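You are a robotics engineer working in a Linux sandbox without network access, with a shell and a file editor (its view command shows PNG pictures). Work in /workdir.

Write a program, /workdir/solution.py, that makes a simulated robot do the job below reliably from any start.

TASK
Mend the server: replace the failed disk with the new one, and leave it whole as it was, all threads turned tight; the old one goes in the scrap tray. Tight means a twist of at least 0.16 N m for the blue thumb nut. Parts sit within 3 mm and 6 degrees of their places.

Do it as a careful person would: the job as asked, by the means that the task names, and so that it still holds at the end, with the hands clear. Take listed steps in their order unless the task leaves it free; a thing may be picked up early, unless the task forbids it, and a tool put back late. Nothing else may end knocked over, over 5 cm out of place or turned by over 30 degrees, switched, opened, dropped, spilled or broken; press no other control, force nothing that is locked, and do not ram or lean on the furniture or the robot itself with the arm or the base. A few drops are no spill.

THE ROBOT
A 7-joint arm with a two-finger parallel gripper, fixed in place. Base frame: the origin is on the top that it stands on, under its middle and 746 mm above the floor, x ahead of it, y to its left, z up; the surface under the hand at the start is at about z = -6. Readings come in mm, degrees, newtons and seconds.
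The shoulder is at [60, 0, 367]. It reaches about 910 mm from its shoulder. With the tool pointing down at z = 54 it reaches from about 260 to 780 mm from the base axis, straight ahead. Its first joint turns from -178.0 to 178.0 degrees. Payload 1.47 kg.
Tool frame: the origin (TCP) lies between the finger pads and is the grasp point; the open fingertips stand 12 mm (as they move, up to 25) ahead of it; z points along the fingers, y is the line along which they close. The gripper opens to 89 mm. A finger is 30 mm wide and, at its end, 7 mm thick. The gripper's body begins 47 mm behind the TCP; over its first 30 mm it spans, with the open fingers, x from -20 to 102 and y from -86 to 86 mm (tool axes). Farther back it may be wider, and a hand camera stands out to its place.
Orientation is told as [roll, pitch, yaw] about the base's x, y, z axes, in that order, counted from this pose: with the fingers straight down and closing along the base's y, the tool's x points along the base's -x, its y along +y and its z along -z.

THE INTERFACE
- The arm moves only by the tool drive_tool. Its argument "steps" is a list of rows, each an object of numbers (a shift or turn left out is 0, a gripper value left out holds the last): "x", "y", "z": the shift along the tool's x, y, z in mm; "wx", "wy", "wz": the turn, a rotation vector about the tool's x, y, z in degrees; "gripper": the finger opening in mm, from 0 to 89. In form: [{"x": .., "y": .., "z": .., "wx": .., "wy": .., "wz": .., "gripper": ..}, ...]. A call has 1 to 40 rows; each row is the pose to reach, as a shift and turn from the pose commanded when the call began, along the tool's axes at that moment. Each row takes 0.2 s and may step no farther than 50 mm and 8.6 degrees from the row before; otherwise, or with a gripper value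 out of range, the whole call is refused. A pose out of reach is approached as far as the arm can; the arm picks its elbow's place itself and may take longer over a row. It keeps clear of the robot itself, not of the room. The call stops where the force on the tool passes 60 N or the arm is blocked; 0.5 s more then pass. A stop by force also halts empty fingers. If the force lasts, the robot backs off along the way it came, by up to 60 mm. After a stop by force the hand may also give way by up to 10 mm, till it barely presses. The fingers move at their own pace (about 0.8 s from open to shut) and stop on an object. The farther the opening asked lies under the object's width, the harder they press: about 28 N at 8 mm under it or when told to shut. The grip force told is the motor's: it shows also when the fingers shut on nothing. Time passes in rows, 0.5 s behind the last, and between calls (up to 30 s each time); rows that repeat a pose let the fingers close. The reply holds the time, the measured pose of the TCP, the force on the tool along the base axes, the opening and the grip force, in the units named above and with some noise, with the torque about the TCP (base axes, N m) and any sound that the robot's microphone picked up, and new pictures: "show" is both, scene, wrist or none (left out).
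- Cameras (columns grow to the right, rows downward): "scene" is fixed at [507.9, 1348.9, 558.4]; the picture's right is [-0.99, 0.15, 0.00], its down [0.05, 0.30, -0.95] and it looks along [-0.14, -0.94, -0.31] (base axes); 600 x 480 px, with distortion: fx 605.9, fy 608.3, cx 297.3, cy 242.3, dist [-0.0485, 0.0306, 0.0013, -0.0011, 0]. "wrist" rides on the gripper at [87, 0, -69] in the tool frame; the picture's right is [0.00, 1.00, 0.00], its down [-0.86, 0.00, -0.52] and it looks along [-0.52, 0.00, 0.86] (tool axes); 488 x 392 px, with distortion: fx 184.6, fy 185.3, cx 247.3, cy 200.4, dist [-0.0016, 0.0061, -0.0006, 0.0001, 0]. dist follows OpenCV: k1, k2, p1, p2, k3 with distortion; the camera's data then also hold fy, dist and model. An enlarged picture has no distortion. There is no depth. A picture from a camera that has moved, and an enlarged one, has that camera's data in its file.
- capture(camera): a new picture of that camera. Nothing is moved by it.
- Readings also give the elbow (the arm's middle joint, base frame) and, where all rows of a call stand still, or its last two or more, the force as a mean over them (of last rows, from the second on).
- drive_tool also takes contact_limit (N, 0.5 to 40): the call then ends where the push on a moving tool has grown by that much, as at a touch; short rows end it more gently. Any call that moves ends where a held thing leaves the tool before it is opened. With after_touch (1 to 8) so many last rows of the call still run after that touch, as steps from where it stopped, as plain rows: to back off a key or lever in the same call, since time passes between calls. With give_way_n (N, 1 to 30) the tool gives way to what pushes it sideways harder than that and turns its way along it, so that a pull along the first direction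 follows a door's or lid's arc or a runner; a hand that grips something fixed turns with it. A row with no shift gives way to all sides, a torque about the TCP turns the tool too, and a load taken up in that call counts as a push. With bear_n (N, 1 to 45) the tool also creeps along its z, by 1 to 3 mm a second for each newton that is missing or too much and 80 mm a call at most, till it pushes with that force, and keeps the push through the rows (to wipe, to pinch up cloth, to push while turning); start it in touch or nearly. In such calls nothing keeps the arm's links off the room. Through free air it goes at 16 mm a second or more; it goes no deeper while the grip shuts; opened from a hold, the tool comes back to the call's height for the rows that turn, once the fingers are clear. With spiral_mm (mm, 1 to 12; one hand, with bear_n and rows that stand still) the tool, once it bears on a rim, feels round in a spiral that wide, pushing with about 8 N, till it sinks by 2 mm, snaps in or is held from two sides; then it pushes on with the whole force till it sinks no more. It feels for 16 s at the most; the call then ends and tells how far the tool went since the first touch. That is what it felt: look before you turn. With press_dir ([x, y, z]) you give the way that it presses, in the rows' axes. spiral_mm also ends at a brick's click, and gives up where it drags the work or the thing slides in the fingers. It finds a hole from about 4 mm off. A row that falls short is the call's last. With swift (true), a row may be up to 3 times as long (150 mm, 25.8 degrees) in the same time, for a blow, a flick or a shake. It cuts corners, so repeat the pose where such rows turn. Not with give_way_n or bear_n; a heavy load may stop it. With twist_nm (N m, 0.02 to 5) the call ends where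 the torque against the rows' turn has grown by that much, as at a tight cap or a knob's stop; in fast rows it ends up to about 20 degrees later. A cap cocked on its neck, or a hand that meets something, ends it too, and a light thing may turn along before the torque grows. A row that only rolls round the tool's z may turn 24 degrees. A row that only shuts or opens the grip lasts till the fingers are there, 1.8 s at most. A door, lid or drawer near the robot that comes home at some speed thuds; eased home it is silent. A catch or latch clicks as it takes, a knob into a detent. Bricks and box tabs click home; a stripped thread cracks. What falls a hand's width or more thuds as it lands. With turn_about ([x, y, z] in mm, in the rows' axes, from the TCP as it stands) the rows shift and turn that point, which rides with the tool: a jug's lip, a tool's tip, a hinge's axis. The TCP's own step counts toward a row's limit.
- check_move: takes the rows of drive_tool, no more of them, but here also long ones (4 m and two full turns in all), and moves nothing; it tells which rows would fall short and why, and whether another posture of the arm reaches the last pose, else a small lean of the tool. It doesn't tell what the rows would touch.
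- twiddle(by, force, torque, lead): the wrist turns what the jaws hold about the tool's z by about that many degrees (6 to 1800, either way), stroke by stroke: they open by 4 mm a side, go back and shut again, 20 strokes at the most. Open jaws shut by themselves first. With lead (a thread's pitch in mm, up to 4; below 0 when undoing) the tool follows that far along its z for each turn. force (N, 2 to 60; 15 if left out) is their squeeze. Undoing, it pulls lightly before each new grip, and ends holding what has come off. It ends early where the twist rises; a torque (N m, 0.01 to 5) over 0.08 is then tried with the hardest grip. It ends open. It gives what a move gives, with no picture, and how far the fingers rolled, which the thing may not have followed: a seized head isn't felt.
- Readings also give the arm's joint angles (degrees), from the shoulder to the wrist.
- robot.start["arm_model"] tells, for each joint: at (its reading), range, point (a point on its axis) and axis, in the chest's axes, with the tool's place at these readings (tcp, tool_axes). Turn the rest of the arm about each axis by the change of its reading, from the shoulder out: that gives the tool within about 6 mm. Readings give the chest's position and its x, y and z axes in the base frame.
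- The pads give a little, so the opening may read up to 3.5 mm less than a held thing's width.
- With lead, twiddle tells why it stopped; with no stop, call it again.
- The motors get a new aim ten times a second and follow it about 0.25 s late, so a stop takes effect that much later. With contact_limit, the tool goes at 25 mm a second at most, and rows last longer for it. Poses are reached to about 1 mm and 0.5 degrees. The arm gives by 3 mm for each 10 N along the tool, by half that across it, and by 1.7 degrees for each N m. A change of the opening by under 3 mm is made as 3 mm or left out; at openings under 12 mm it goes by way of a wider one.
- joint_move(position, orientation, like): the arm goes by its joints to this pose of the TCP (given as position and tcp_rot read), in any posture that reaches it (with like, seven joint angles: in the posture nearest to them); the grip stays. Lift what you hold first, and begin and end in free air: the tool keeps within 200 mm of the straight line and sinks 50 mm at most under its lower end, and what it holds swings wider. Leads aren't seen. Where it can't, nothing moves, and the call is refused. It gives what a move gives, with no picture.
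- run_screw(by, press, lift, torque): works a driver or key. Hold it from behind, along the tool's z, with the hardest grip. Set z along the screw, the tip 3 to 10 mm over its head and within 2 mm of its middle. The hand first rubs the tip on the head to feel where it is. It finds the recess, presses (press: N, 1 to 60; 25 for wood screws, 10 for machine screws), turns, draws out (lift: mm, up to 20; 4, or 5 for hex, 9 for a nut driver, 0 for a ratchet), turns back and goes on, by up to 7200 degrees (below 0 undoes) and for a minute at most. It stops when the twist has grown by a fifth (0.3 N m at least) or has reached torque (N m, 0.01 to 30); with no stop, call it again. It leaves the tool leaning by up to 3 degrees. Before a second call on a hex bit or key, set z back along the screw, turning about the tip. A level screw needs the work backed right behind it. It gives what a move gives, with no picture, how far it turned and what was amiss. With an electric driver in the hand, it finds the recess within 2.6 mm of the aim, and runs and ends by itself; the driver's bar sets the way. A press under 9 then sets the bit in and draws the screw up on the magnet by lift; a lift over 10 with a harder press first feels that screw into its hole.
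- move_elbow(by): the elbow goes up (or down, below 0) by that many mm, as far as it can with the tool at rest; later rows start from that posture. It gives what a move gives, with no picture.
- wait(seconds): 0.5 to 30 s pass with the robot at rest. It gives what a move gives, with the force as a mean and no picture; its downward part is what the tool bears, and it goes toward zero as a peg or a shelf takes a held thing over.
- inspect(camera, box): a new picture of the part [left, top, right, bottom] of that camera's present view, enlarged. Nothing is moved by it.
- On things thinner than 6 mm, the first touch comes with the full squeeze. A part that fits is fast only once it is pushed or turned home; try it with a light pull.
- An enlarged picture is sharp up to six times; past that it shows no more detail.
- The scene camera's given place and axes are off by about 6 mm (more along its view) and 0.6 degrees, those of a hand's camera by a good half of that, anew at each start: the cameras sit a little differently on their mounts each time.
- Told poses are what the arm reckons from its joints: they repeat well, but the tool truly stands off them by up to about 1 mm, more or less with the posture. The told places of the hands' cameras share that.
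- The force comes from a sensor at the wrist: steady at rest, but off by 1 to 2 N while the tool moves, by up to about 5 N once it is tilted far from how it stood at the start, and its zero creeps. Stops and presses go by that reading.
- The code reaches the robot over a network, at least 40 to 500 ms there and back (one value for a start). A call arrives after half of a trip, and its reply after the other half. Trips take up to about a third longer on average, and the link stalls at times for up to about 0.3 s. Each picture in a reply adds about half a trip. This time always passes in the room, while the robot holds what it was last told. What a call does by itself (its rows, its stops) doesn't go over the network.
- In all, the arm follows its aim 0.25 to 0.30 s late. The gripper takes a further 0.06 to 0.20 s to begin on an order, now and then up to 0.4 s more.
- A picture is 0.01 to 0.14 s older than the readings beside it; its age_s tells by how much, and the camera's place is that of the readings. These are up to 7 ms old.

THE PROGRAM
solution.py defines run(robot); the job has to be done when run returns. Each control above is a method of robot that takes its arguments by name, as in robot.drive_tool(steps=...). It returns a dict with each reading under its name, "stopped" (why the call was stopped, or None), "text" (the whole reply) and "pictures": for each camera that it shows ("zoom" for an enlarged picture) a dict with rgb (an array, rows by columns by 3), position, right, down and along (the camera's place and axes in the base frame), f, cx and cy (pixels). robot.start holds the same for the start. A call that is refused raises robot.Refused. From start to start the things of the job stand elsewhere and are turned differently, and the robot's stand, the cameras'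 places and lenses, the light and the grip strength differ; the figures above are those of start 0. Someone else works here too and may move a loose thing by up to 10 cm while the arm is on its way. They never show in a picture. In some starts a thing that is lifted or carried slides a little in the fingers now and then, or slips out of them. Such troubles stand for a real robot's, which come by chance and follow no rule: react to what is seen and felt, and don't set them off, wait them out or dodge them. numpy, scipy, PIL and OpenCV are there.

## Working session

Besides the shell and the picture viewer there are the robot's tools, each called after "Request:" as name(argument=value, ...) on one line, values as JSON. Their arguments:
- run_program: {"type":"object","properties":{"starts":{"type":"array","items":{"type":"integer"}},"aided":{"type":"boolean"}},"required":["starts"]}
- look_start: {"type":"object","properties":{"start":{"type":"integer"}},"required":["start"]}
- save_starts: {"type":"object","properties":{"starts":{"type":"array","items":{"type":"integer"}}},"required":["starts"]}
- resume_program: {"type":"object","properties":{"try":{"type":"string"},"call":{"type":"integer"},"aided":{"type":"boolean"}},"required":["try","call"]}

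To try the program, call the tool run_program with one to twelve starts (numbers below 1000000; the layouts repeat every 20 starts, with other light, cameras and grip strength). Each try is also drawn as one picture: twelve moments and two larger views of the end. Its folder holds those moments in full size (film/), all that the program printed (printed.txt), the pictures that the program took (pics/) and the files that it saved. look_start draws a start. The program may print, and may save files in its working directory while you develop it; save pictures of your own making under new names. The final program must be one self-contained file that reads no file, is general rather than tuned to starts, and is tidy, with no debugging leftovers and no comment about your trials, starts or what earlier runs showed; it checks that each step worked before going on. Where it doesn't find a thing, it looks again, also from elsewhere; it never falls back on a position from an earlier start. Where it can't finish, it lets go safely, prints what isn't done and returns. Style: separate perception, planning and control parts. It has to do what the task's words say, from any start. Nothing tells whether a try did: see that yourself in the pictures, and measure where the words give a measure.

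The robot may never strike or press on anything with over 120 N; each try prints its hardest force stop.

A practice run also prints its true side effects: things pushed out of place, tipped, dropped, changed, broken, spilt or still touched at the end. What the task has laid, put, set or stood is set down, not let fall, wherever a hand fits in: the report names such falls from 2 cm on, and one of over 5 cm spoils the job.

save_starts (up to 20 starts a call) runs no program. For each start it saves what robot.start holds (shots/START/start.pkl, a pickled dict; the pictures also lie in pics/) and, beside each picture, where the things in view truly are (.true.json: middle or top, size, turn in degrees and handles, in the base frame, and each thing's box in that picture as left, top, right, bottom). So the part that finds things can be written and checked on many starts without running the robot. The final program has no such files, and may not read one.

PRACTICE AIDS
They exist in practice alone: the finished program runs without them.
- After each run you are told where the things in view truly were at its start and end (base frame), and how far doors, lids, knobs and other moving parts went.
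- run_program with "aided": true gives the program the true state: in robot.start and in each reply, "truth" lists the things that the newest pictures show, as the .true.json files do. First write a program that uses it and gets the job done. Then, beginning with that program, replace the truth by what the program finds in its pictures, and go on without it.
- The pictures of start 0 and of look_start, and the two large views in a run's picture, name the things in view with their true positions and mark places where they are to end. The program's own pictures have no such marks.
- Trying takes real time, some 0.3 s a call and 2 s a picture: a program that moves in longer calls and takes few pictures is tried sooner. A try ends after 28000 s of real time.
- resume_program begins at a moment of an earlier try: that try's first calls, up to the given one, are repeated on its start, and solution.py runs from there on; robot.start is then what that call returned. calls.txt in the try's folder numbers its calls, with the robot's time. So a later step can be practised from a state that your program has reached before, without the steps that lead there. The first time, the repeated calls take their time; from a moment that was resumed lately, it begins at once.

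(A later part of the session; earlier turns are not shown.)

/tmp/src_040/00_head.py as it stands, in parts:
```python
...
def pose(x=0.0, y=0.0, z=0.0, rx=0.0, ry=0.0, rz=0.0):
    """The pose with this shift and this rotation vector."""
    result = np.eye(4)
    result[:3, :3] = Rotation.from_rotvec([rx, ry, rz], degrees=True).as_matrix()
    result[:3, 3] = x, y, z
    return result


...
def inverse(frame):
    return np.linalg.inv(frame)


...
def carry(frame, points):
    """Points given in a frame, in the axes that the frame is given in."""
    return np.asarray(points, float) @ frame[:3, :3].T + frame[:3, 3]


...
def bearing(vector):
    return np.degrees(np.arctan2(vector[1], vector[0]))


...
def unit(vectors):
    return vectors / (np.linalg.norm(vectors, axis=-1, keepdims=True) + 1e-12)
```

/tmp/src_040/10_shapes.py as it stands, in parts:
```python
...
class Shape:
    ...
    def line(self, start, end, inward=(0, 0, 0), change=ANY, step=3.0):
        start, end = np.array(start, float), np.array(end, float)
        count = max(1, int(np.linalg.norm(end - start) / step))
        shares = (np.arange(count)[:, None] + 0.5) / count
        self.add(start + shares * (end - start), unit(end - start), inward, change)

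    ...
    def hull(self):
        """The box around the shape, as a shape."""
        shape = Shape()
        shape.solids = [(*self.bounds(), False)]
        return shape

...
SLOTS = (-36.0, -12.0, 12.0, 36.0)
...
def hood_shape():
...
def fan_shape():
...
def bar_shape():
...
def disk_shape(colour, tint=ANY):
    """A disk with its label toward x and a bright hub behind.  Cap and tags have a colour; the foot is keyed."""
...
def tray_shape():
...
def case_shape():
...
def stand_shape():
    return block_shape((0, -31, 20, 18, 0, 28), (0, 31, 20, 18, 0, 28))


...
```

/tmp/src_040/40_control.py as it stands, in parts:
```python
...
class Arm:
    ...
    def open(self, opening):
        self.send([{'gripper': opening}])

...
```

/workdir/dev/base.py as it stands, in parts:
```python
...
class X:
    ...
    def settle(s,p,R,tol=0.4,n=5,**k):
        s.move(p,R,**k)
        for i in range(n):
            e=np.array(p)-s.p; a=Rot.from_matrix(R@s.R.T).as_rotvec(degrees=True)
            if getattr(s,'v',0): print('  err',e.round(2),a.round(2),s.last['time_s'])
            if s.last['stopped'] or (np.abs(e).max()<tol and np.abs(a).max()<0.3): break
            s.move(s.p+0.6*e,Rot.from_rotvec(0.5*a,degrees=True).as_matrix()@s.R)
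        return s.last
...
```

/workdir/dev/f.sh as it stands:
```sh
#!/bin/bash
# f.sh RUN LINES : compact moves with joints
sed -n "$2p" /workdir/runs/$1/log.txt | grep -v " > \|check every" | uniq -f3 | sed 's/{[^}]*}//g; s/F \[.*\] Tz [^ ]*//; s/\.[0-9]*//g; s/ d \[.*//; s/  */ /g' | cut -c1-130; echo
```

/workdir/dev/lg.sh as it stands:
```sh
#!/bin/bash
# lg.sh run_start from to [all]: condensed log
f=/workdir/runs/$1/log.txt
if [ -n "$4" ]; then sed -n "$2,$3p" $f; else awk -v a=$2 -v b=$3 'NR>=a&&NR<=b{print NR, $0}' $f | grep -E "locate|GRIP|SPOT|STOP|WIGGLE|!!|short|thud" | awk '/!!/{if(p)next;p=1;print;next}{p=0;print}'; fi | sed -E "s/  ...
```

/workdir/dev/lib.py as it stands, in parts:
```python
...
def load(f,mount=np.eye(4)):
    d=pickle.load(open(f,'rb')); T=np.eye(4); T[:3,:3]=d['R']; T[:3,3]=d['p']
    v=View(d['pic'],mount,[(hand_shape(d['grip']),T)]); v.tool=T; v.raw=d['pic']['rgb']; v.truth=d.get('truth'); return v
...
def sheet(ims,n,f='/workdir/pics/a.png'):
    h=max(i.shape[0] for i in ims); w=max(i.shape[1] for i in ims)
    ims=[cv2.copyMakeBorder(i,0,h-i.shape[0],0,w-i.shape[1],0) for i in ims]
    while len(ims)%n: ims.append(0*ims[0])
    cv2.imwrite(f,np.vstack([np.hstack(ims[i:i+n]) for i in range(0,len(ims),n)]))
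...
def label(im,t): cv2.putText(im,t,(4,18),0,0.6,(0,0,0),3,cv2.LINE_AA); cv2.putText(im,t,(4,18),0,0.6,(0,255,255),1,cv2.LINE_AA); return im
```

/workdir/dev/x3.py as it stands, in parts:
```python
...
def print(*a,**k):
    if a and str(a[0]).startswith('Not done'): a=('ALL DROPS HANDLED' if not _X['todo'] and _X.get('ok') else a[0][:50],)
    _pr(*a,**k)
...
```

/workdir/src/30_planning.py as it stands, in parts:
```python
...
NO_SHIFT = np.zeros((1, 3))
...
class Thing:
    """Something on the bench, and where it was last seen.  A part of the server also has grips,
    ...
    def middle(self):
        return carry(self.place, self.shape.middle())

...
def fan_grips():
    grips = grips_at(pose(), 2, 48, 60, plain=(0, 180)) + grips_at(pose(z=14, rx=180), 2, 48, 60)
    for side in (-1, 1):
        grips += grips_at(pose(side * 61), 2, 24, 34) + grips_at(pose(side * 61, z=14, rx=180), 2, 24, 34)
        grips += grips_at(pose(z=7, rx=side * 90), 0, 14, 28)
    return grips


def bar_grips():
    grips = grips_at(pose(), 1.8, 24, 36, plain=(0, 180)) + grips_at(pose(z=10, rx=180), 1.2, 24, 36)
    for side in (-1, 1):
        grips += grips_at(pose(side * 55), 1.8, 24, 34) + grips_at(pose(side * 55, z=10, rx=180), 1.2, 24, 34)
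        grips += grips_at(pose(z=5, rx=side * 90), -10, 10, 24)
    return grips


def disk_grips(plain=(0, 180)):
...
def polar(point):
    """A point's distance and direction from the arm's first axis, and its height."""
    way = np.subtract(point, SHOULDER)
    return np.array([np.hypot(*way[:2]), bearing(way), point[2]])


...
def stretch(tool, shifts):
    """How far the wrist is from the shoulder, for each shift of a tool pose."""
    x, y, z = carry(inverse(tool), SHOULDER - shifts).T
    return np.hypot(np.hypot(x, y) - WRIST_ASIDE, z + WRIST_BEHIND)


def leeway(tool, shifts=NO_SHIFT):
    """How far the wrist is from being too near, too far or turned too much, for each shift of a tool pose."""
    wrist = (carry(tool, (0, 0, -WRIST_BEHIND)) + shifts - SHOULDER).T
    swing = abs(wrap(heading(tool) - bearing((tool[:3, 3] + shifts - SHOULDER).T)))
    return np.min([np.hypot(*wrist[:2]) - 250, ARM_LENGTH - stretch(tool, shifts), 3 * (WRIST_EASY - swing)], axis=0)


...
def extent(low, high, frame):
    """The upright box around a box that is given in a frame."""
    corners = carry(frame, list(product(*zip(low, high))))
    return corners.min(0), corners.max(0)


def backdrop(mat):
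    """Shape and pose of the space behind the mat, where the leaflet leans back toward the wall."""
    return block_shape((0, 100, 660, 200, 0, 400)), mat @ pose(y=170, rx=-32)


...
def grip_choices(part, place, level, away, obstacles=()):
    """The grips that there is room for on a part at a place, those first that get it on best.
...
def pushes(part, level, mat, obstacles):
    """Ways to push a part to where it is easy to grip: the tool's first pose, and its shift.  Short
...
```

View /workdir/pics/a.png

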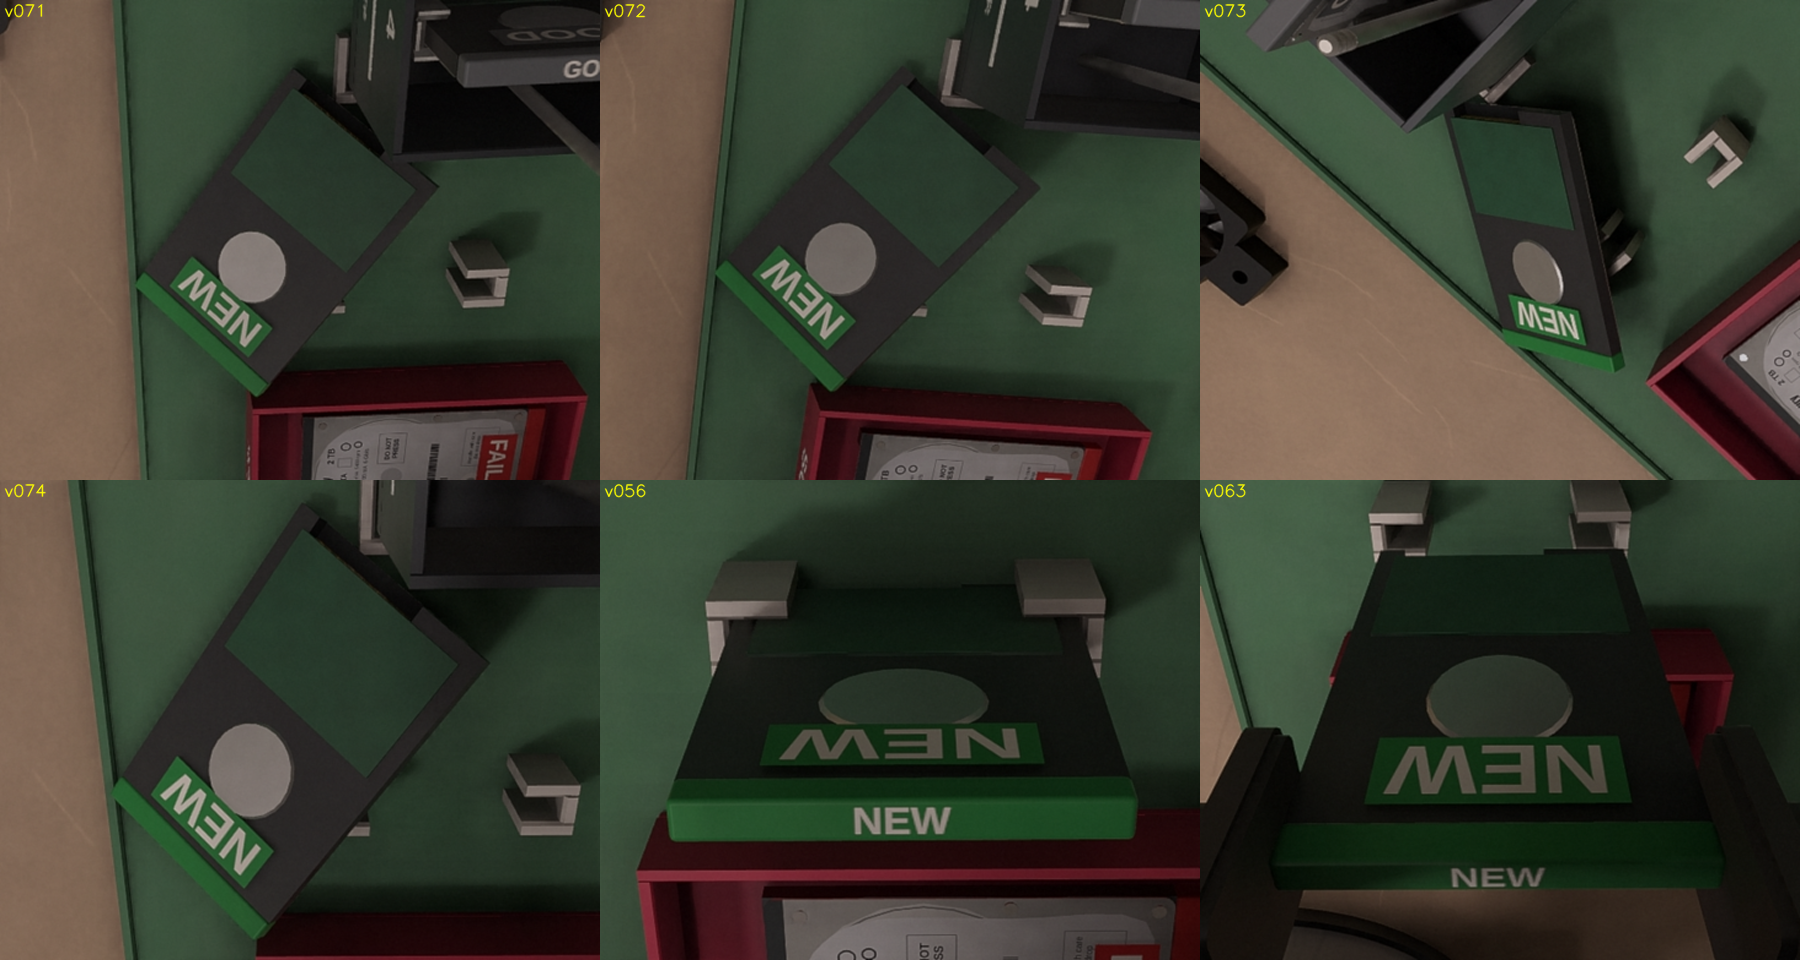

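```bash
cd /workdir; which gcc cc g++ clang tcc rustc go 2>/dev/null; nproc; free -g | head -2; python3 -c "import numba" 2>&1 | tail -1; cat dev/x3.py; cat dev/x4.py | head -50; cat dev/fk.py | head -40
```

```text
2
               total        used        free      shared  buff/cache   available
Mem:               3           0           3           0           0           3
ModuleNotFoundError: No module named 'numba'

# ---- experiment: forced drops
_X=dict(rng=None,at=None,done=set(),k=0,tr=0)
PICK=4; AMONG=range(8); STOP=True
def _order(j,part):
    back=j.new.mounted
    return {j.hood:7 if back else 0,j.fan:6 if back else 1,j.bar:5 if back else 2,j.old:3,j.new:4}.get(part)
def _arm_drop(j,*a):
    if _X['rng'] is None:
        _X['rng']=np.random.default_rng(int(abs(j.robot.start['pictures']['scene']['position'][0])*10)); _X['todo']=set(_X['rng'].choice(AMONG,PICK,replace=False).tolist())
    k=_order(j,j.held); _X['at']=None
    if k in _X['todo']:
        _X['todo'].remove(k); _X['at']=j.arm.reply['time_s']+_X['rng'].uniform(2,11)+(3 if k==3 else 0); _log('DROP armed',k,_X['at'])
_wrap(Job,'lift',None,_arm_drop)
_send1=Arm.send
def _send2(self,rows,**k):
    if _X['at'] is not None and _G['job'].held:
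        t=self.reply['time_s']+0.3; last=np.zeros(3)
        for i,row in enumerate(rows):
            p=np.array([row.get(a,0) for a in 'xyz']); t+=max(0.2,np.linalg.norm(p-last)/25 if 'contact_limit' in k else 0); last=p
            if t>_X['at']:
                _X['at']=None; w=self.opening
                rows=[dict(r) for r in rows[:i+3]]; rows[i]['gripper']=min(w+16,89)
                try: _send1(self,rows,**k)
                except Trouble: pass
                self.note(self.robot.wait(seconds=0.5))
                _send1(self,[{'gripper':max(w-12,0)}])
                raise Trouble('FORCED '+_G['job'].held.name)
    return _send1(self,rows,**k)
Arm.send=_send2
def _attempt(self,step,*a):
    if STOP and _X['rng'] is not None and not _X['todo']: return False
    self.in_work=None
    for _ in range(3):
        self.goes_well(self.straighten)
        if self.goes_well(step,*a): return True
        if not any(self.goes_well(self.recover) for _ in range(3)): return False
    return False
Job.attempt=_attempt
_pr=print
def print(*a,**k):
    if a and str(a[0]).startswith('Not done'): a=('ALL DROPS HANDLED' if not _X['todo'] and _X.get('ok') else a[0][:50],)
    _pr(*a,**k)
_wrap(Job,'attempt',lambda s,r,*a:_X.update(ok=True) if r is True and _X['rng'] is not None and not _X['todo'] else None)

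# ---- experiment: parts let fall in awkward places
_X=dict(rng=None,done=set())
_park=Job.park
def _park2(j,*a):
    if _X['rng'] is None: _X['rng']=np.random.default_rng(int(abs(j.robot.start['pictures']['scene']['position'][0])*10))
    p,u=j.held,_X['rng'].uniform
    if p in _X['done'] or p not in j.nuts+[j.fan,j.bar]: return _park(j,*a)
    _X['done'].add(p)
    if p is j.nuts[0]:
        spot=j.free_spot(); j.travel(j.tool_for(raised(spot,u(60,150)))@pose(ry=u(-10,30)))
    else:
        x,y=(u(-70,70),u(-45,45)) if p in j.nuts else (u(-50,50),np.sign(u(-1,1))*u(78,92))
        j.travel(j.overhead(j.tool_for(j.server.place@pose(x,y,rz=-heading(j.grip.tool)))))
    w=j.arm.opening; j.arm.open(w+16); j.arm.open(max(w-12,0))
    raise Trouble('FORCED '+p.name)
Job.park=_park2
_steps=Job.steps
Job.steps=lambda j:_steps(j)[:7]
def _attempt(self,step,*a):
    self.in_work=None
    for _ in range(2):
        self.goes_well(self.straighten)
        if self.goes_well(step,*a): return True
        if not any(self.goes_well(self.recover) for _ in range(3)):
            print('GIVEN UP',a[0].name); self.goes_well(self.withdraw); return not self.held and not self.over_server(a[0])
    return False
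Job.attempt=_attempt
import pickle,numpy as np
from scipy.spatial.transform import Rotation as R
np.set_printoptions(suppress=True,precision=1,linewidth=200)
M=pickle.load(open('/workdir/shots/0/start.pkl','rb'))['arm_model']
def fk(q):
    T=np.eye(4); pts=[]
    for j,a in zip([dict(point=p,axis=x,at=t) for p,x,t in zip(M['point'],M['axis'],M['at'])],q):
        p=np.array(j['point'],float); ax=np.array(j['axis'],float)
        pts.append((T@np.r_[p,1])[:3])
        S=np.eye(4); S[:3,:3]=R.from_rotvec(ax/np.linalg.norm(ax)*np.radians(a-j['at'])).as_matrix(); S[:3,3]=p-S[:3,:3]@p; T=T@S
    tool=np.eye(4); tool[:3,:3]=np.array(M['tool_axes']).T; tool[:3,3]=M['tcp']
    t=T@tool; t[2,3]+=366.8
    return t,np.array(pts)+(0,0,366.8)
if __name__=='__main__':

    for q in ([0,0,0,110,0,70,0],[0,0,0,180,0,0,0],[10,16,44,174,-132,59,175],[17,35,27,164,-145,69,176],[49,-115,-59,181,-67,85,10],[-87,-56,18,180,35,41,-44],[83,-61,-4,161,18,100,47]):
        t,p=fk(q); print(q,'tcp',t[:3,3],'z',t[:3,2].round(2),'elbow',p[3],'wrist',p[5],np.linalg.norm(p[5]-p[1]).round())
```

```bash
cd /workdir; for r in runs/0{20,21,22,28,34,35,37,40,41}_*; do awk -v r=${r#runs/} '/> (grasp|pick_up) /{p=$4} /left the tool/&&/send/{match($0,/-> \[[^]]*\]/); print r,p,substr($0,RSTART+3,RLENGTH-3),($0~/thud/)?"thud":""}' $r/log.txt; done | sed -E 's/\.[0-9]*//g; s/ +/ /g; s/_start/_/' | sort -k2,2 | paste - - - | cut -c1-200; dev/f.sh 041_start88 488,512
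```

```text
034_50 clamp [-142 -110 37 0 179] 	022_31 failed [-12 -0 178 -0 0] 	020_2 fan [ 2 194 195 -0 0] thud
022_31 fan [ 0 193 128 0 0] thud	028_36 fan [ -0 -0 191 0 179] 	035_31 fan [ 1 191 159 -0 179] 
035_31 fan [ 6 170 215 0 179] thud	035_57 fan [ 11 78 213 0 179] thud	037_68 fan [ 0 -0 198 0 179] 
040_75 fan [ 0 193 214 0 179] thud	040_80 fan [ 1 193 164 0 179] 	040_80 fan [ 3 193 66 -6 179] 
040_84 fan [ -73 -166 156 0 179] 	040_84 fan [ -78 -117 267 6 135] thud	040_84 fan [ 68 -197 268 37 151] thud
028_38 first [169 -6 38 -0 179] 	035_53 first [-146 95 110 0 179] thud	041_85 first [109 171 219 -26 154] thud
041_85 first [168 -4 217 0 179] thud	021_17 hood [ 82 33 278 0 0] 	028_34 hood [ 0 -192 111 -0 179] 
034_44 hood [-210 13 131 -0 179] 	034_53 hood [-213 8 245 -0 178] thud	035_58 hood [178 -85 192 -0 179] thud
037_64 hood [ 0 0 207 -0 179] 	037_64 hood [ 1 -192 130 0 179] 	040_79 hood [179 -87 130 0 179] 
041_78 hood [177 72 249 -0 179] 	041_84 hood [-211 14 260 0 179] thud	041_93 hood [-215 7 252 0 179] thud
035_53 new [149 -21 139 0 178] 	037_64 new [149 -18 135 0 179] 	037_64 new [150 -18 144 0 179] 
040_79 new [-149 20 141 0 179] 	041_84 new [150 -20 290 -0 179] thud	041_92 new [-150 19 137 0 179] 
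041_92 new [-29 2 296 -0 179] thud	035_53 second [-147 91 153 61 179] 	
 475 send 17 -> [255 -6 296 89 152] g 69 j -68 53 30 53 4 73 -81 
 479 send 16 -> [254 -7 220 89 152] g 69 j -69 56 29 61 4 63 -84 
 479 locate_held v051 failed disk sup 0 at [255 43 125 90 27]
 479 locate_among v052 scrap tray sup 1 at [254 -10 0 -0 0]
 482 send 5 -> [255 -7 160 89 152] g 69 j -69 60 28 63 4 57 -87 
 485 send 11 -> [254 -7 107 89 152] g 69 j -68 65 28 63 4 53 -89 
 487 send 11 -> [254 -7 99 89 152 ] g 69 j -68 66 27 62 4 53 -89 STOP 9: touch 
 494 send 30 -> [257 -55 47 89 170] g 69 j -60 69 15 57 -6 54 -81 
 496 send 1 -> [257 -55 46 89 170] g 75 j -60 69 15 57 -6 54 -81 
 496 !! scrap Trouble('the arm fell short of its aim')
 499 send 1 -> [257 -55 46 89 170] g 83 j -60 69 15 57 -6 54 -81 
 501 send 6 -> [253 -58 69 89 171] g 83 j -60 65 15 60 -6 54 -80 
 504 send 9 -> [254 -57 271 90 172] g 83 j -58 53 15 49 -5 78 -79 
 507 send 14 -> [221 -17 269 0 179] g 83 j -43 45 -3 60 2 75 13 
 507 locate_among v053 scrap tray sup 1 at [255 -9 0 -0 0]
 507 locate_among v054 failed disk sup 0 at [257 35 3 89 89]
 512 send 7 -> [ 0 0 244 0 179] g 83 j -34 5 -2 125 0 50 23 
```

```bash
cd /workdir; sed -n 495,503p runs/041_start88/log.txt | cut -c1-220; grep SPOT runs/041_start88/log.txt; grep -h "contact_limit': 18" runs/04[01]_*/log.txt | sed 's/.*->//' | cut -c1-110; dev/lg.sh 041_start88 700 900 | grep -i hood | head
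```

```text
  487.7     send 11 {'x': -7.5, 'z': 14.1} {'contact_limit': 2.5} -> [254.8  -7.3  99.4  89.6 152. ] F [1.0, 0.0, -0.3] Tz 0.03 g 69.9 j -68 66 27 62 4 53 -89 STOP 9: touch 
  494.6     send 30 {'x': -68.7, 'z': 30.4, 'wy': -20.0} {'contact_limit': 18} -> [257.3 -55.   47.   89.6 170.7] F [-1.1, -1.0, 6.8] Tz 0.07 g 69.9 j -60 69 15 57 -6 54 -81  
  496.2     send 1 {'gripper': 76.0}  -> [257.1 -55.1  46.6  89.6 170.7] F [0.4, 0.1, 0.0] Tz 0.03 g 75.6 j -60 69 15 57 -6 54 -81  
  496.2  !! scrap Trouble('the arm fell short of its aim')
  496.2  > recover
  497.9  > notice_loss
  499.3     send 1 {'gripper': 83.6}  -> [257.1 -55.2  46.5  89.6 170.7] F [0.3, 0.1, 0.1] Tz 0.02 g 83.7 j -60 69 15 57 -6 54 -81  
  501.3     send 6 {'z': -30.0} {'contact_limit': 10} -> [253.8 -58.2  69.4  89.6 171.8] F [0.3, -0.1, 0.0] Tz 0.01 g 83.7 j -60 65 15 60 -6 54 -80  
  501.3  > scrap
  158.3   SPOT first thumb nut [-146.3   94.1    0.1    0.     0. ]
  282.3   SPOT second thumb nut [-201.4   89.3   -0.7    0.     0.1]
  329.3   SPOT hood [-210.7  -15.6   -0.3    0.     0.1]
  373.0   SPOT fan deck [  -1.3 -191.9   -5.6   -0.     0.1]
  416.2   SPOT clamp bar [157.8 110.7   1.   -0.    0.1]
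 [255.  -53.7  43.2  89.6 171.9] F [-0.5, -0.9, 4.0] Tz 0.0 g 69.9 j 30 62 4 70 5 45 -72  
 [255.  -52.7  41.7  90.2 171.6] F [0.6, -0.3, 2.5] Tz 0.02 g 70.0 j 42 66 4 63 6 51 -91  
 [-255.2  -34.2   43.   -90.4  171.3] F [0.6, 0.7, 5.1] Tz -0.06 g 69.9 j -26 14 1 164 40 10 13  
 [-255.5  -33.6   42.3  -90.   171.3] F [-0.6, 0.3, 2.3] Tz -0.06 g 70.1 j -55 13 11 166 32 8 16  
 [-254.2  -32.3   43.4  -90.4  171.1] F [-0.7, -0.2, 4.6] Tz 0.03 g 69.9 j -75 20 4 151 6 18 14  
 [-255.6  -33.4   42.7  -89.8  171.3] F [-0.3, -0.3, 2.3] Tz 0.01 g 70.0 j -6 15 -3 160 19 13 5  
 [-256.5  -43.7   43.2  -89.6  171.3] F [0.0, 1.0, 1.9] Tz -0.08 g 70.0 j 24 13 2 166 60 8 3  
 [255.  -54.1  42.1  90.2 171.7] F [-0.4, -0.4, 3.2] Tz 0.0 g 70.0 j -66 67 6 62 4 50 -80  
 [-255.3  -33.3   44.6  -90.2  172. ] F [0.5, -1.5, 3.1] Tz 0.02 g 70.1 j -50 14 5 161 24 12 20  
 [-255.1  -32.8   42.9  -90.2  170.9] F [0.4, 0.4, 5.8] Tz -0.07 g 69.9 j -57 14 10 164 26 10 22  
 [255.4 -53.2  44.3  90.  171.2] F [0.4, -0.3, 3.6] Tz -0.06 g 70.0 j -67 71 23 56 -16 55 -81  
 [-254.5  -31.8   41.9  -90.4  171.7] F [-2.0, -0.7, 3.1] Tz 0.02 g 70.1 j -82 14 -9 163 42 12 2  
 [-254.5  -32.2   42.   -90.4  171. ] F [0.3, -0.6, 6.0] Tz -0.04 g 69.9 j -53 14 7 164 30 10 19  
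 [255.9 -53.6  42.8  90.  171.3] F [0.3, -0.6, 3.6] Tz -0.01 g 70.0 j -67 72 24 55 -17 56 -81  
 [-254.2  -35.7   44.4  -90.1  171.7] F [0.2, 0.0, 4.4] Tz -0.01 g 69.9 j -53 22 4 147 10 19 22  
 [-256.3  -32.6   42.6  -90.4  171.2] F [-0.1, -1.4, 4.9] Tz 0.01 g 69.9 j -54 13 16 168 31 6 18  
 [255.  -54.   41.9  89.9 171.6] F [0.5, -0.2, 2.7] Tz 0.02 g 70.0 j -78 69 8 56 1 54 -83  
 [257.3 -55.   47.   89.6 170.7] F [-1.1, -1.0, 6.8] Tz 0.07 g 69.9 j -60 69 15 57 -6 54 -81  
 [-253.8  -34.1   42.8  -89.7  171.3] F [0.4, 0.2, 3.9] Tz 0.0 g 70.0 j -81 18 5 152 2 18 12  
 [-254.9  -37.1   44.3  -89.6  170.9] F [0.0, -0.1, 4.8] Tz 0.06 g 69.9 j -54 19 1 153 15 16 16  
 [-255.6  -33.8   42.1  -89.6  171.1] F [-0.9, -0.6, 3.4] Tz 0.0 g 70.0 j -76 19 5 155 1 14 13  
 [-255.7  -36.1   43.5  -90.   170.8] F [0.6, 1.1, 5.1] Tz -0.09 g 69.9 j -50 15 14 164 21 8 24  
 [257.6 -52.5  42.9  90.2 171.5] F [1.1, -1.0, 3.6] Tz 0.11 g 69.9 j 29 61 6 70 5 45 -73  
761 685 among v080 hood sup 0.99 at [-212 -16 0 0 0] 1.0s
776 685 GRIP hood w14 plain at [0 0 90] z [0 -0 -1] x [1 0 0] [-212 -16 0 0 0]
779 692 among v081 hood sup 0.99 at [-212 -16 0 0 0] 1.1s
783 696 among v082 hood sup 0.29 at [-215 -2 0 0 0] 3.6s
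787 701 among v083 hood sup 0.34 at [-205 -2 -0 0 1] 5.6s
794 712 anywhere v084 hood sup 0.98 at [-173 -54 41 0 0] 70.6s
799 748 anywhere v087 hood sup 0.98 at [-173 -54 41 0 0] 27.1s
801 770 among v090 hood sup 0.99 at [-173 -53 0 0 0] 0.8s
815 770 GRIP hood w14 plain at [0 0 90] z [0 -0 -1] x [1 0 0] [-173 -53 0 0 0]
817 775 among v091 hood sup 0.99 at [-172 -53 0 0 0] 0.6s
```

```bash
cd /workdir; cat > dev/settle.py <<'E'
# crude offline settling of dropped parts (own toy physics), to test planner coverage
exec(open('/workdir/dev/lib.py').read())
from scipy.ndimage import map_coordinates
def scene(kind):
    o={'server':(case_shape(),pose()),'tray':(tray_shape(),pose(255,-10)),'stand':(stand_shape(),pose(150,-20))}
    for k,x in enumerate(SLOTS):
        if kind!='disk' or k!=2: o['good%d'%k]=(disk_shape('grey'),pose(x,0,14))
    if kind in('fan','hood','nut'): o['bar']=(bar_shape(),pose(z=122))
    if kind in('hood','nut'): o['fan']=(fan_shape(),pose(z=132))
    if kind=='nut': o['hood']=(hood_shape(),pose(z=84))
    return o
def field(obs):
    g=np.stack(np.meshgrid(np.arange(-260,380,2.),np.arange(-260,220,2.),np.arange(-10,200,2.),indexing='ij'),-1).astype('f4')
    d=g[...,2]+6
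    boxes=[extent(l,h,p) for s,p in obs.values() for l,h,_ in s.solids if tuple(h)!=(79,48,22)]
    boxes+=[(np.array([x-10,y-10,0]),np.array([x+10,y+10,22])) for x in(-69,69) for y in(-38,38)]
    boxes+=[(np.array([-330,-130,-30]),np.array([330,150,0])),(np.array([205,-77,0]),np.array([305,57,4]))]
    for l,h in boxes:
        q=abs(g-((l+h)/2).astype('f4'))-((h-l)/2).astype('f4'); d=np.minimum(d,np.linalg.norm(q.clip(0),axis=-1)+q.max(-1).clip(None,0))
    return d
def spheres(shape,r):
    P=[]
    for l,h,_ in shape.solids:
        ax=[np.linspace(a+r,b-r,max(2,int((b-a-2*r)/5)+2)) if b-a>2*r+.1 else [(a+b)/2] for a,b in zip(l,h)]
        P+=list(product(*ax))
    return np.array(P)
def drop(kind,n=150,seed=0):
    shape={'disk':lambda:disk_shape('grey'),'fan':fan_shape,'bar':lambda:bar_shape().hull()}[kind](); r={'disk':3.5,'fan':3.5,'bar':3}[kind]
    D=field(scene(kind)); mid=shape.middle(); P=(spheres(shape,r)-mid).astype('f4'); rng=np.random.default_rng(seed)
    I=(P**2).sum(1).mean()-(P**2).mean(0)+r*r
    x=np.c_[rng.uniform(-90,230,n),rng.normal(0,55,n),np.full(n,235.)]
    x[abs(x[:,0])>150,2]=110
    R=Rotation.from_rotvec(rng.normal(0,(35,35,30),(n,3)),degrees=True).as_matrix(); v=np.zeros((n,3)); w=np.zeros((n,3)); dt=5e-4; org=np.array([-260,-260,-10.])
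    for t in range(4200):
        A=P@R.transpose(0,2,1).astype('f4'); G=(A+(x-org)[:,None].astype('f4'))/2
        Gi=(G+.5).astype('i4'); near=D[Gi[...,0].clip(0,D.shape[0]-1),Gi[...,1].clip(0,D.shape[1]-1),Gi[...,2].clip(0,D.shape[2]-1)]<r+1.2
        i,k=np.nonzero(near); g=G[i,k].T; f=lambda g:map_coordinates(D,g,order=1,mode='nearest')
        d=f(g); c=d<r; i,k,g,d=i[c],k[c],g[:,c],d[c]
        nrm=unit(np.stack([f(g+e[:,None]*.2)-f(g-e[:,None]*.2) for e in np.eye(3)],1)); a=A[i,k]; vel=v[i]+np.cross(w[i],a); vn=(vel*nrm).sum(1)
        cnt=np.maximum(np.bincount(i,minlength=n),3)[i]
        fn=((r-d)*1.2e5-vn*150).clip(0)/cnt; vt=vel-vn[:,None]*nrm
        F=fn[:,None]*(nrm-0.6*vt/np.maximum(np.linalg.norm(vt,axis=1,keepdims=True),8))
        Fs=np.stack([np.bincount(i,F[:,j],n) for j in range(3)],1); T=np.cross(a,F); Ts=np.stack([np.bincount(i,T[:,j],n) for j in range(3)],1)
        v+=dt*(Fs+(0,0,-9810)-v*np.linalg.norm(v,axis=1,keepdims=True)*0.015); w+=dt*(np.einsum('nij,nj->ni',R,np.einsum('nji,nj->ni',R,Ts)/I)-2*w)
        x+=dt*v; R=Rotation.from_rotvec(w*dt).as_matrix()@R
    T=np.tile(np.eye(4),(n,1,1)); T[:,:3,:3]=R; T[:,:3,3]=x
    return (T@pose(*-mid))[np.linalg.norm(v,axis=1)<30]
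if __name__=='__main__':
    k=sys.argv[1]; t=time.time(); T=drop(k); pickle.dump(T,open(f'/tmp/settle_{k}.pkl','wb')); print(k,len(T),time.time()-t)
E
export OMP_NUM_THREADS=1; (python3 dev/settle.py disk; python3 dev/settle.py bar) & python3 dev/settle.py fan; wait
```

```text
disk 146 62.15281438827515
fan 149 115.72404479980469
bar 149 54.80063605308533
```

```bash
cd /workdir; cat > dev/cover.py <<'E'
__name__='x'
exec(open('/workdir/dev/settle.py').read())
kind=sys.argv[1]; T=pickle.load(open(f'/tmp/settle_{kind}.pkl','rb')); rng=np.random.default_rng(1)
from collections import Counter
C=Counter(); bad=[]; t0=time.time(); tp=[]
for k,p in enumerate(T):
    base=np.array([rng.choice([-1,1])*rng.uniform(385,503),-rng.uniform(88,313)])
    srv=inverse(pose(*base,rz=bearing(-base)+rng.uniform(-50,50))); mat=srv@pose(y=10)
    obs=[(s,srv@q) for s,q in scene(kind).values()]+[backdrop(mat)]
    part={'disk':lambda:Thing('d',disk_shape('grey'),disk_grips([0])),'fan':lambda:Thing('f',fan_shape(),fan_grips()),'bar':lambda:Thing('b',bar_shape(),bar_grips())}[kind]()
    part.place=srv@p; m=carry(p,part.shape.middle()); level=-6*(abs(m[1]-10)>140 or abs(m[0])>330)
    gs=[g for g in grip_choices(part,part.place,level,polar(part.middle())[1],obs) if leeway(part.place@g.tool)[0]>-110 and stretch(part.place@g.tool,NO_SHIFT)[0]<645]
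    if gs: C['grip']+=1; continue
    over=(abs(m[:2])<(85,55)).all(); t=time.time()
    w=None if over else next(pushes(part,level,mat,obs),None); tp.append(time.time()-t)
    if w: C['push']+=1; continue
    C['none']+=1; bad.append((k,m,p,base))
print(kind,C,'%.0fs'%(time.time()-t0),'push plan max %.1fs'%max(tp))
for k,m,p,b in bad: print(k,m.round(),'up',p[2,:3].round(2),'base',b.round())
ims=[]
for k,m,p,b in bad[:24]:
    im=np.full((260,330,3),255,'u1'); V=pose(rx=-125)@pose(rz=25 if m[1]<0 else 155)
    def dr(s,q,c):
        for l,h,_ in s.solids:
            P=carry(V,carry(q,list(product(*zip(l,h))))-m)[:,:2]*1.0*(1,1)+(165,130)
            P=carry(pose(rx=-55)@pose(rz=25 if m[1]<0 else 155),carry(q,list(product(*zip(l,h))))-m)[:,:2]*(1,-1)+(165,130)
            for a,e in combinations(range(8),2):
                if a^e in(1,2,4): cv2.line(im,tuple(P[a].astype(int)),tuple(P[e].astype(int)),c,1,cv2.LINE_AA)
    for s,q in scene(kind).values(): dr(s,q,(170,170,170))
    dr(part.shape,p,(0,0,220)); ims.append(label(im,str(k)))
if ims: sheet(ims,6,f'/workdir/pics/{kind}.png')
E
export OMP_NUM_THREADS=1; python3 dev/cover.py disk > /tmp/o1 & python3 dev/cover.py fan > /tmp/o2; python3 dev/cover.py bar > /tmp/o3; wait; cat /tmp/o1 /tmp/o2 /tmp/o3 | sed 's/  */ /g'
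```

```text
disk Counter({'grip': 110, 'none': 20, 'push': 16}) 72s push plan max 3.9s
4 [143. 33. 21.] up [ 0.82 -0.57 -0. ] base [-439. -118.]
15 [173. 18. 22.] up [ 0.81 -0.58 -0. ] base [ 480. -131.]
23 [135. -6. 23.] up [-0.77 0.63 -0. ] base [ 414. -261.]
27 [114. 0. 34.] up [ 0.23 -0.97 0. ] base [-435. -112.]
33 [15. 53. 34.] up [-0.22 -0.98 -0. ] base [-429. -183.]
40 [113. -62. 21.] up [0.92 0.36 0.13] base [ 443. -136.]
49 [138. 47. 17.] up [ 0.9 -0.44 -0. ] base [-461. -174.]
50 [-60. -63. 30.] up [-0.52 0.85 -0. ] base [ 387. -199.]
51 [ 12. -68. 26.] up [0.7 0.72 0. ] base [ 419. -256.]
58 [-65. -52. 34.] up [-0.17 0.99 -0. ] base [ 487. -253.]
64 [222. -7. 23.] up [-0.86 0.5 -0. ] base [ 470. -150.]
69 [ 66. 157. 3.] up [-0.99 -0.11 0.03] base [ 396. -223.]
70 [227. -3. 23.] up [-0.89 -0.46 -0.02] base [ 419. -110.]
75 [182. 67. 20.] up [ 0.84 -0.54 -0. ] base [-388. -274.]
98 [171. -68. 24.] up [ 0.79 0.62 -0.01] base [ 443. -205.]
105 [141. -28. 21.] up [ 0.82 -0.57 -0. ] base [ 437. -230.]
108 [175. 174. 1.] up [-1. -0.07 -0.04] base [-483. -168.]
114 [184. 69. 21.] up [-0.84 -0.55 0. ] base [ 497. -304.]
121 [-30. -53. 34.] up [0.19 0.98 0. ] base [ 421. -204.]
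126 [134. -72. 21.] up [-0.83 0.56 -0. ] base [ 453. -118.]
fan Counter({'grip': 101, 'none': 25, 'push': 23}) 104s push plan max 4.5s
0 [125. -3. 21.] up [ 0. -0.75 0.66] base [-497. -120.]
10 [160. -19. 32.] up [0.33 0.52 0.79] base [ 390. -207.]
14 [148. -27. 28.] up [ 0.24 -0.51 0.83] base [ 466. -265.]
15 [ 3. -60. 24.] up [-0. 1. -0.01] base [ 480. -131.]
24 [124. -2. 21.] up [-0. 0.74 0.67] base [ 392. -274.]
26 [228. 14. 30.] up [-0.3 0.03 0.95] base [432. -89.]
33 [151. -14. 28.] up [0.24 0.54 0.81] base [-429. -183.]
42 [91. 33. 23.] up [-0. -0.89 0.45] base [ 447. -122.]
49 [157. -21. 29.] up [ 0.24 -0.6 0.76] base [-461. -174.]
56 [180. 42. 19.] up [ 0. -0.64 0.77] base [-441. -117.]
64 [125. -43. 27.] up [ 0.24 -0.49 0.84] base [ 470. -150.]
67 [104. 57. 7.] up [ 0. -0. 1.] base [ 479. -239.]
79 [179. 1. 20.] up [-0. -0.67 0.74] base [ 458. -114.]
81 [ 40. -79. 24.] up [-0. 1. 0.01] base [-389. -270.]
82 [153. -26. 30.] up [ 0.22 -0.69 0.69] base [-464. -244.]
92 [188. 80. 18.] up [ 0. -0.57 0.82] base [ 385. -170.]
96 [217. 107. 22.] up [ 0.25 -0.2 0.95] base [-400. -269.]
100 [ 77. -73. 7.] up [-0. -0. 1.] base [ 493. -204.]
106 [181. 20. 19.] up [-0. -0.65 0.76] base [-409. -168.]
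113 [150. -22. 27.] up [ 0.25 -0.48 0.84] base [-481. -193.]
119 [ 62. -58. 24.] up [0. 0.92 0.39] base [-471. -283.]
122 [ 75. 161. 6.] up [ 0.07 -0.05 1. ] base [ 448. -124.]
132 [106. 43. 7.] up [-0. 0. -1.] base [ 499. -147.]
141 [174. 41. 27.] up [0.31 0.11 0.94] base [-477. -297.]
146 [183. -62. 21.] up [ 0. -0.72 -0.69] base [ 470. -160.]
bar Counter({'grip': 128, 'none': 11, 'push': 10}) 50s push plan max 5.0s
15 [-49. -20. 96.] up [ 0. -0.97 0.25] base [ 480. -131.]
24 [125. 22. 12.] up [-0. -1. -0.] base [ 392. -274.]
34 [ 81. -56. 12.] up [ 0. -1. 0.05] base [ 454. -277.]
46 [118. -48. 12.] up [ 0. -1. -0.] base [ 459. -244.]
50 [ 15. -59. 5.] up [-0. 0. 1.] base [ 387. -199.]
64 [125. -37. 12.] up [-0. -1. 0.] base [ 470. -150.]
69 [102. -55. 5.] up [-0. 0. 1.] base [ 396. -223.]
93 [226. -10. 22.] up [-0.13 -0.57 0.81] base [461. -98.]
104 [89. 65. 5.] up [0. 0. 1.] base [-463. -124.]
134 [149. -33. 27.] up [-0.24 0.85 0.46] base [ 480. -149.]
139 [ 86. -58. 5.] up [0. 0. 1.] base [-404. -158.]
```

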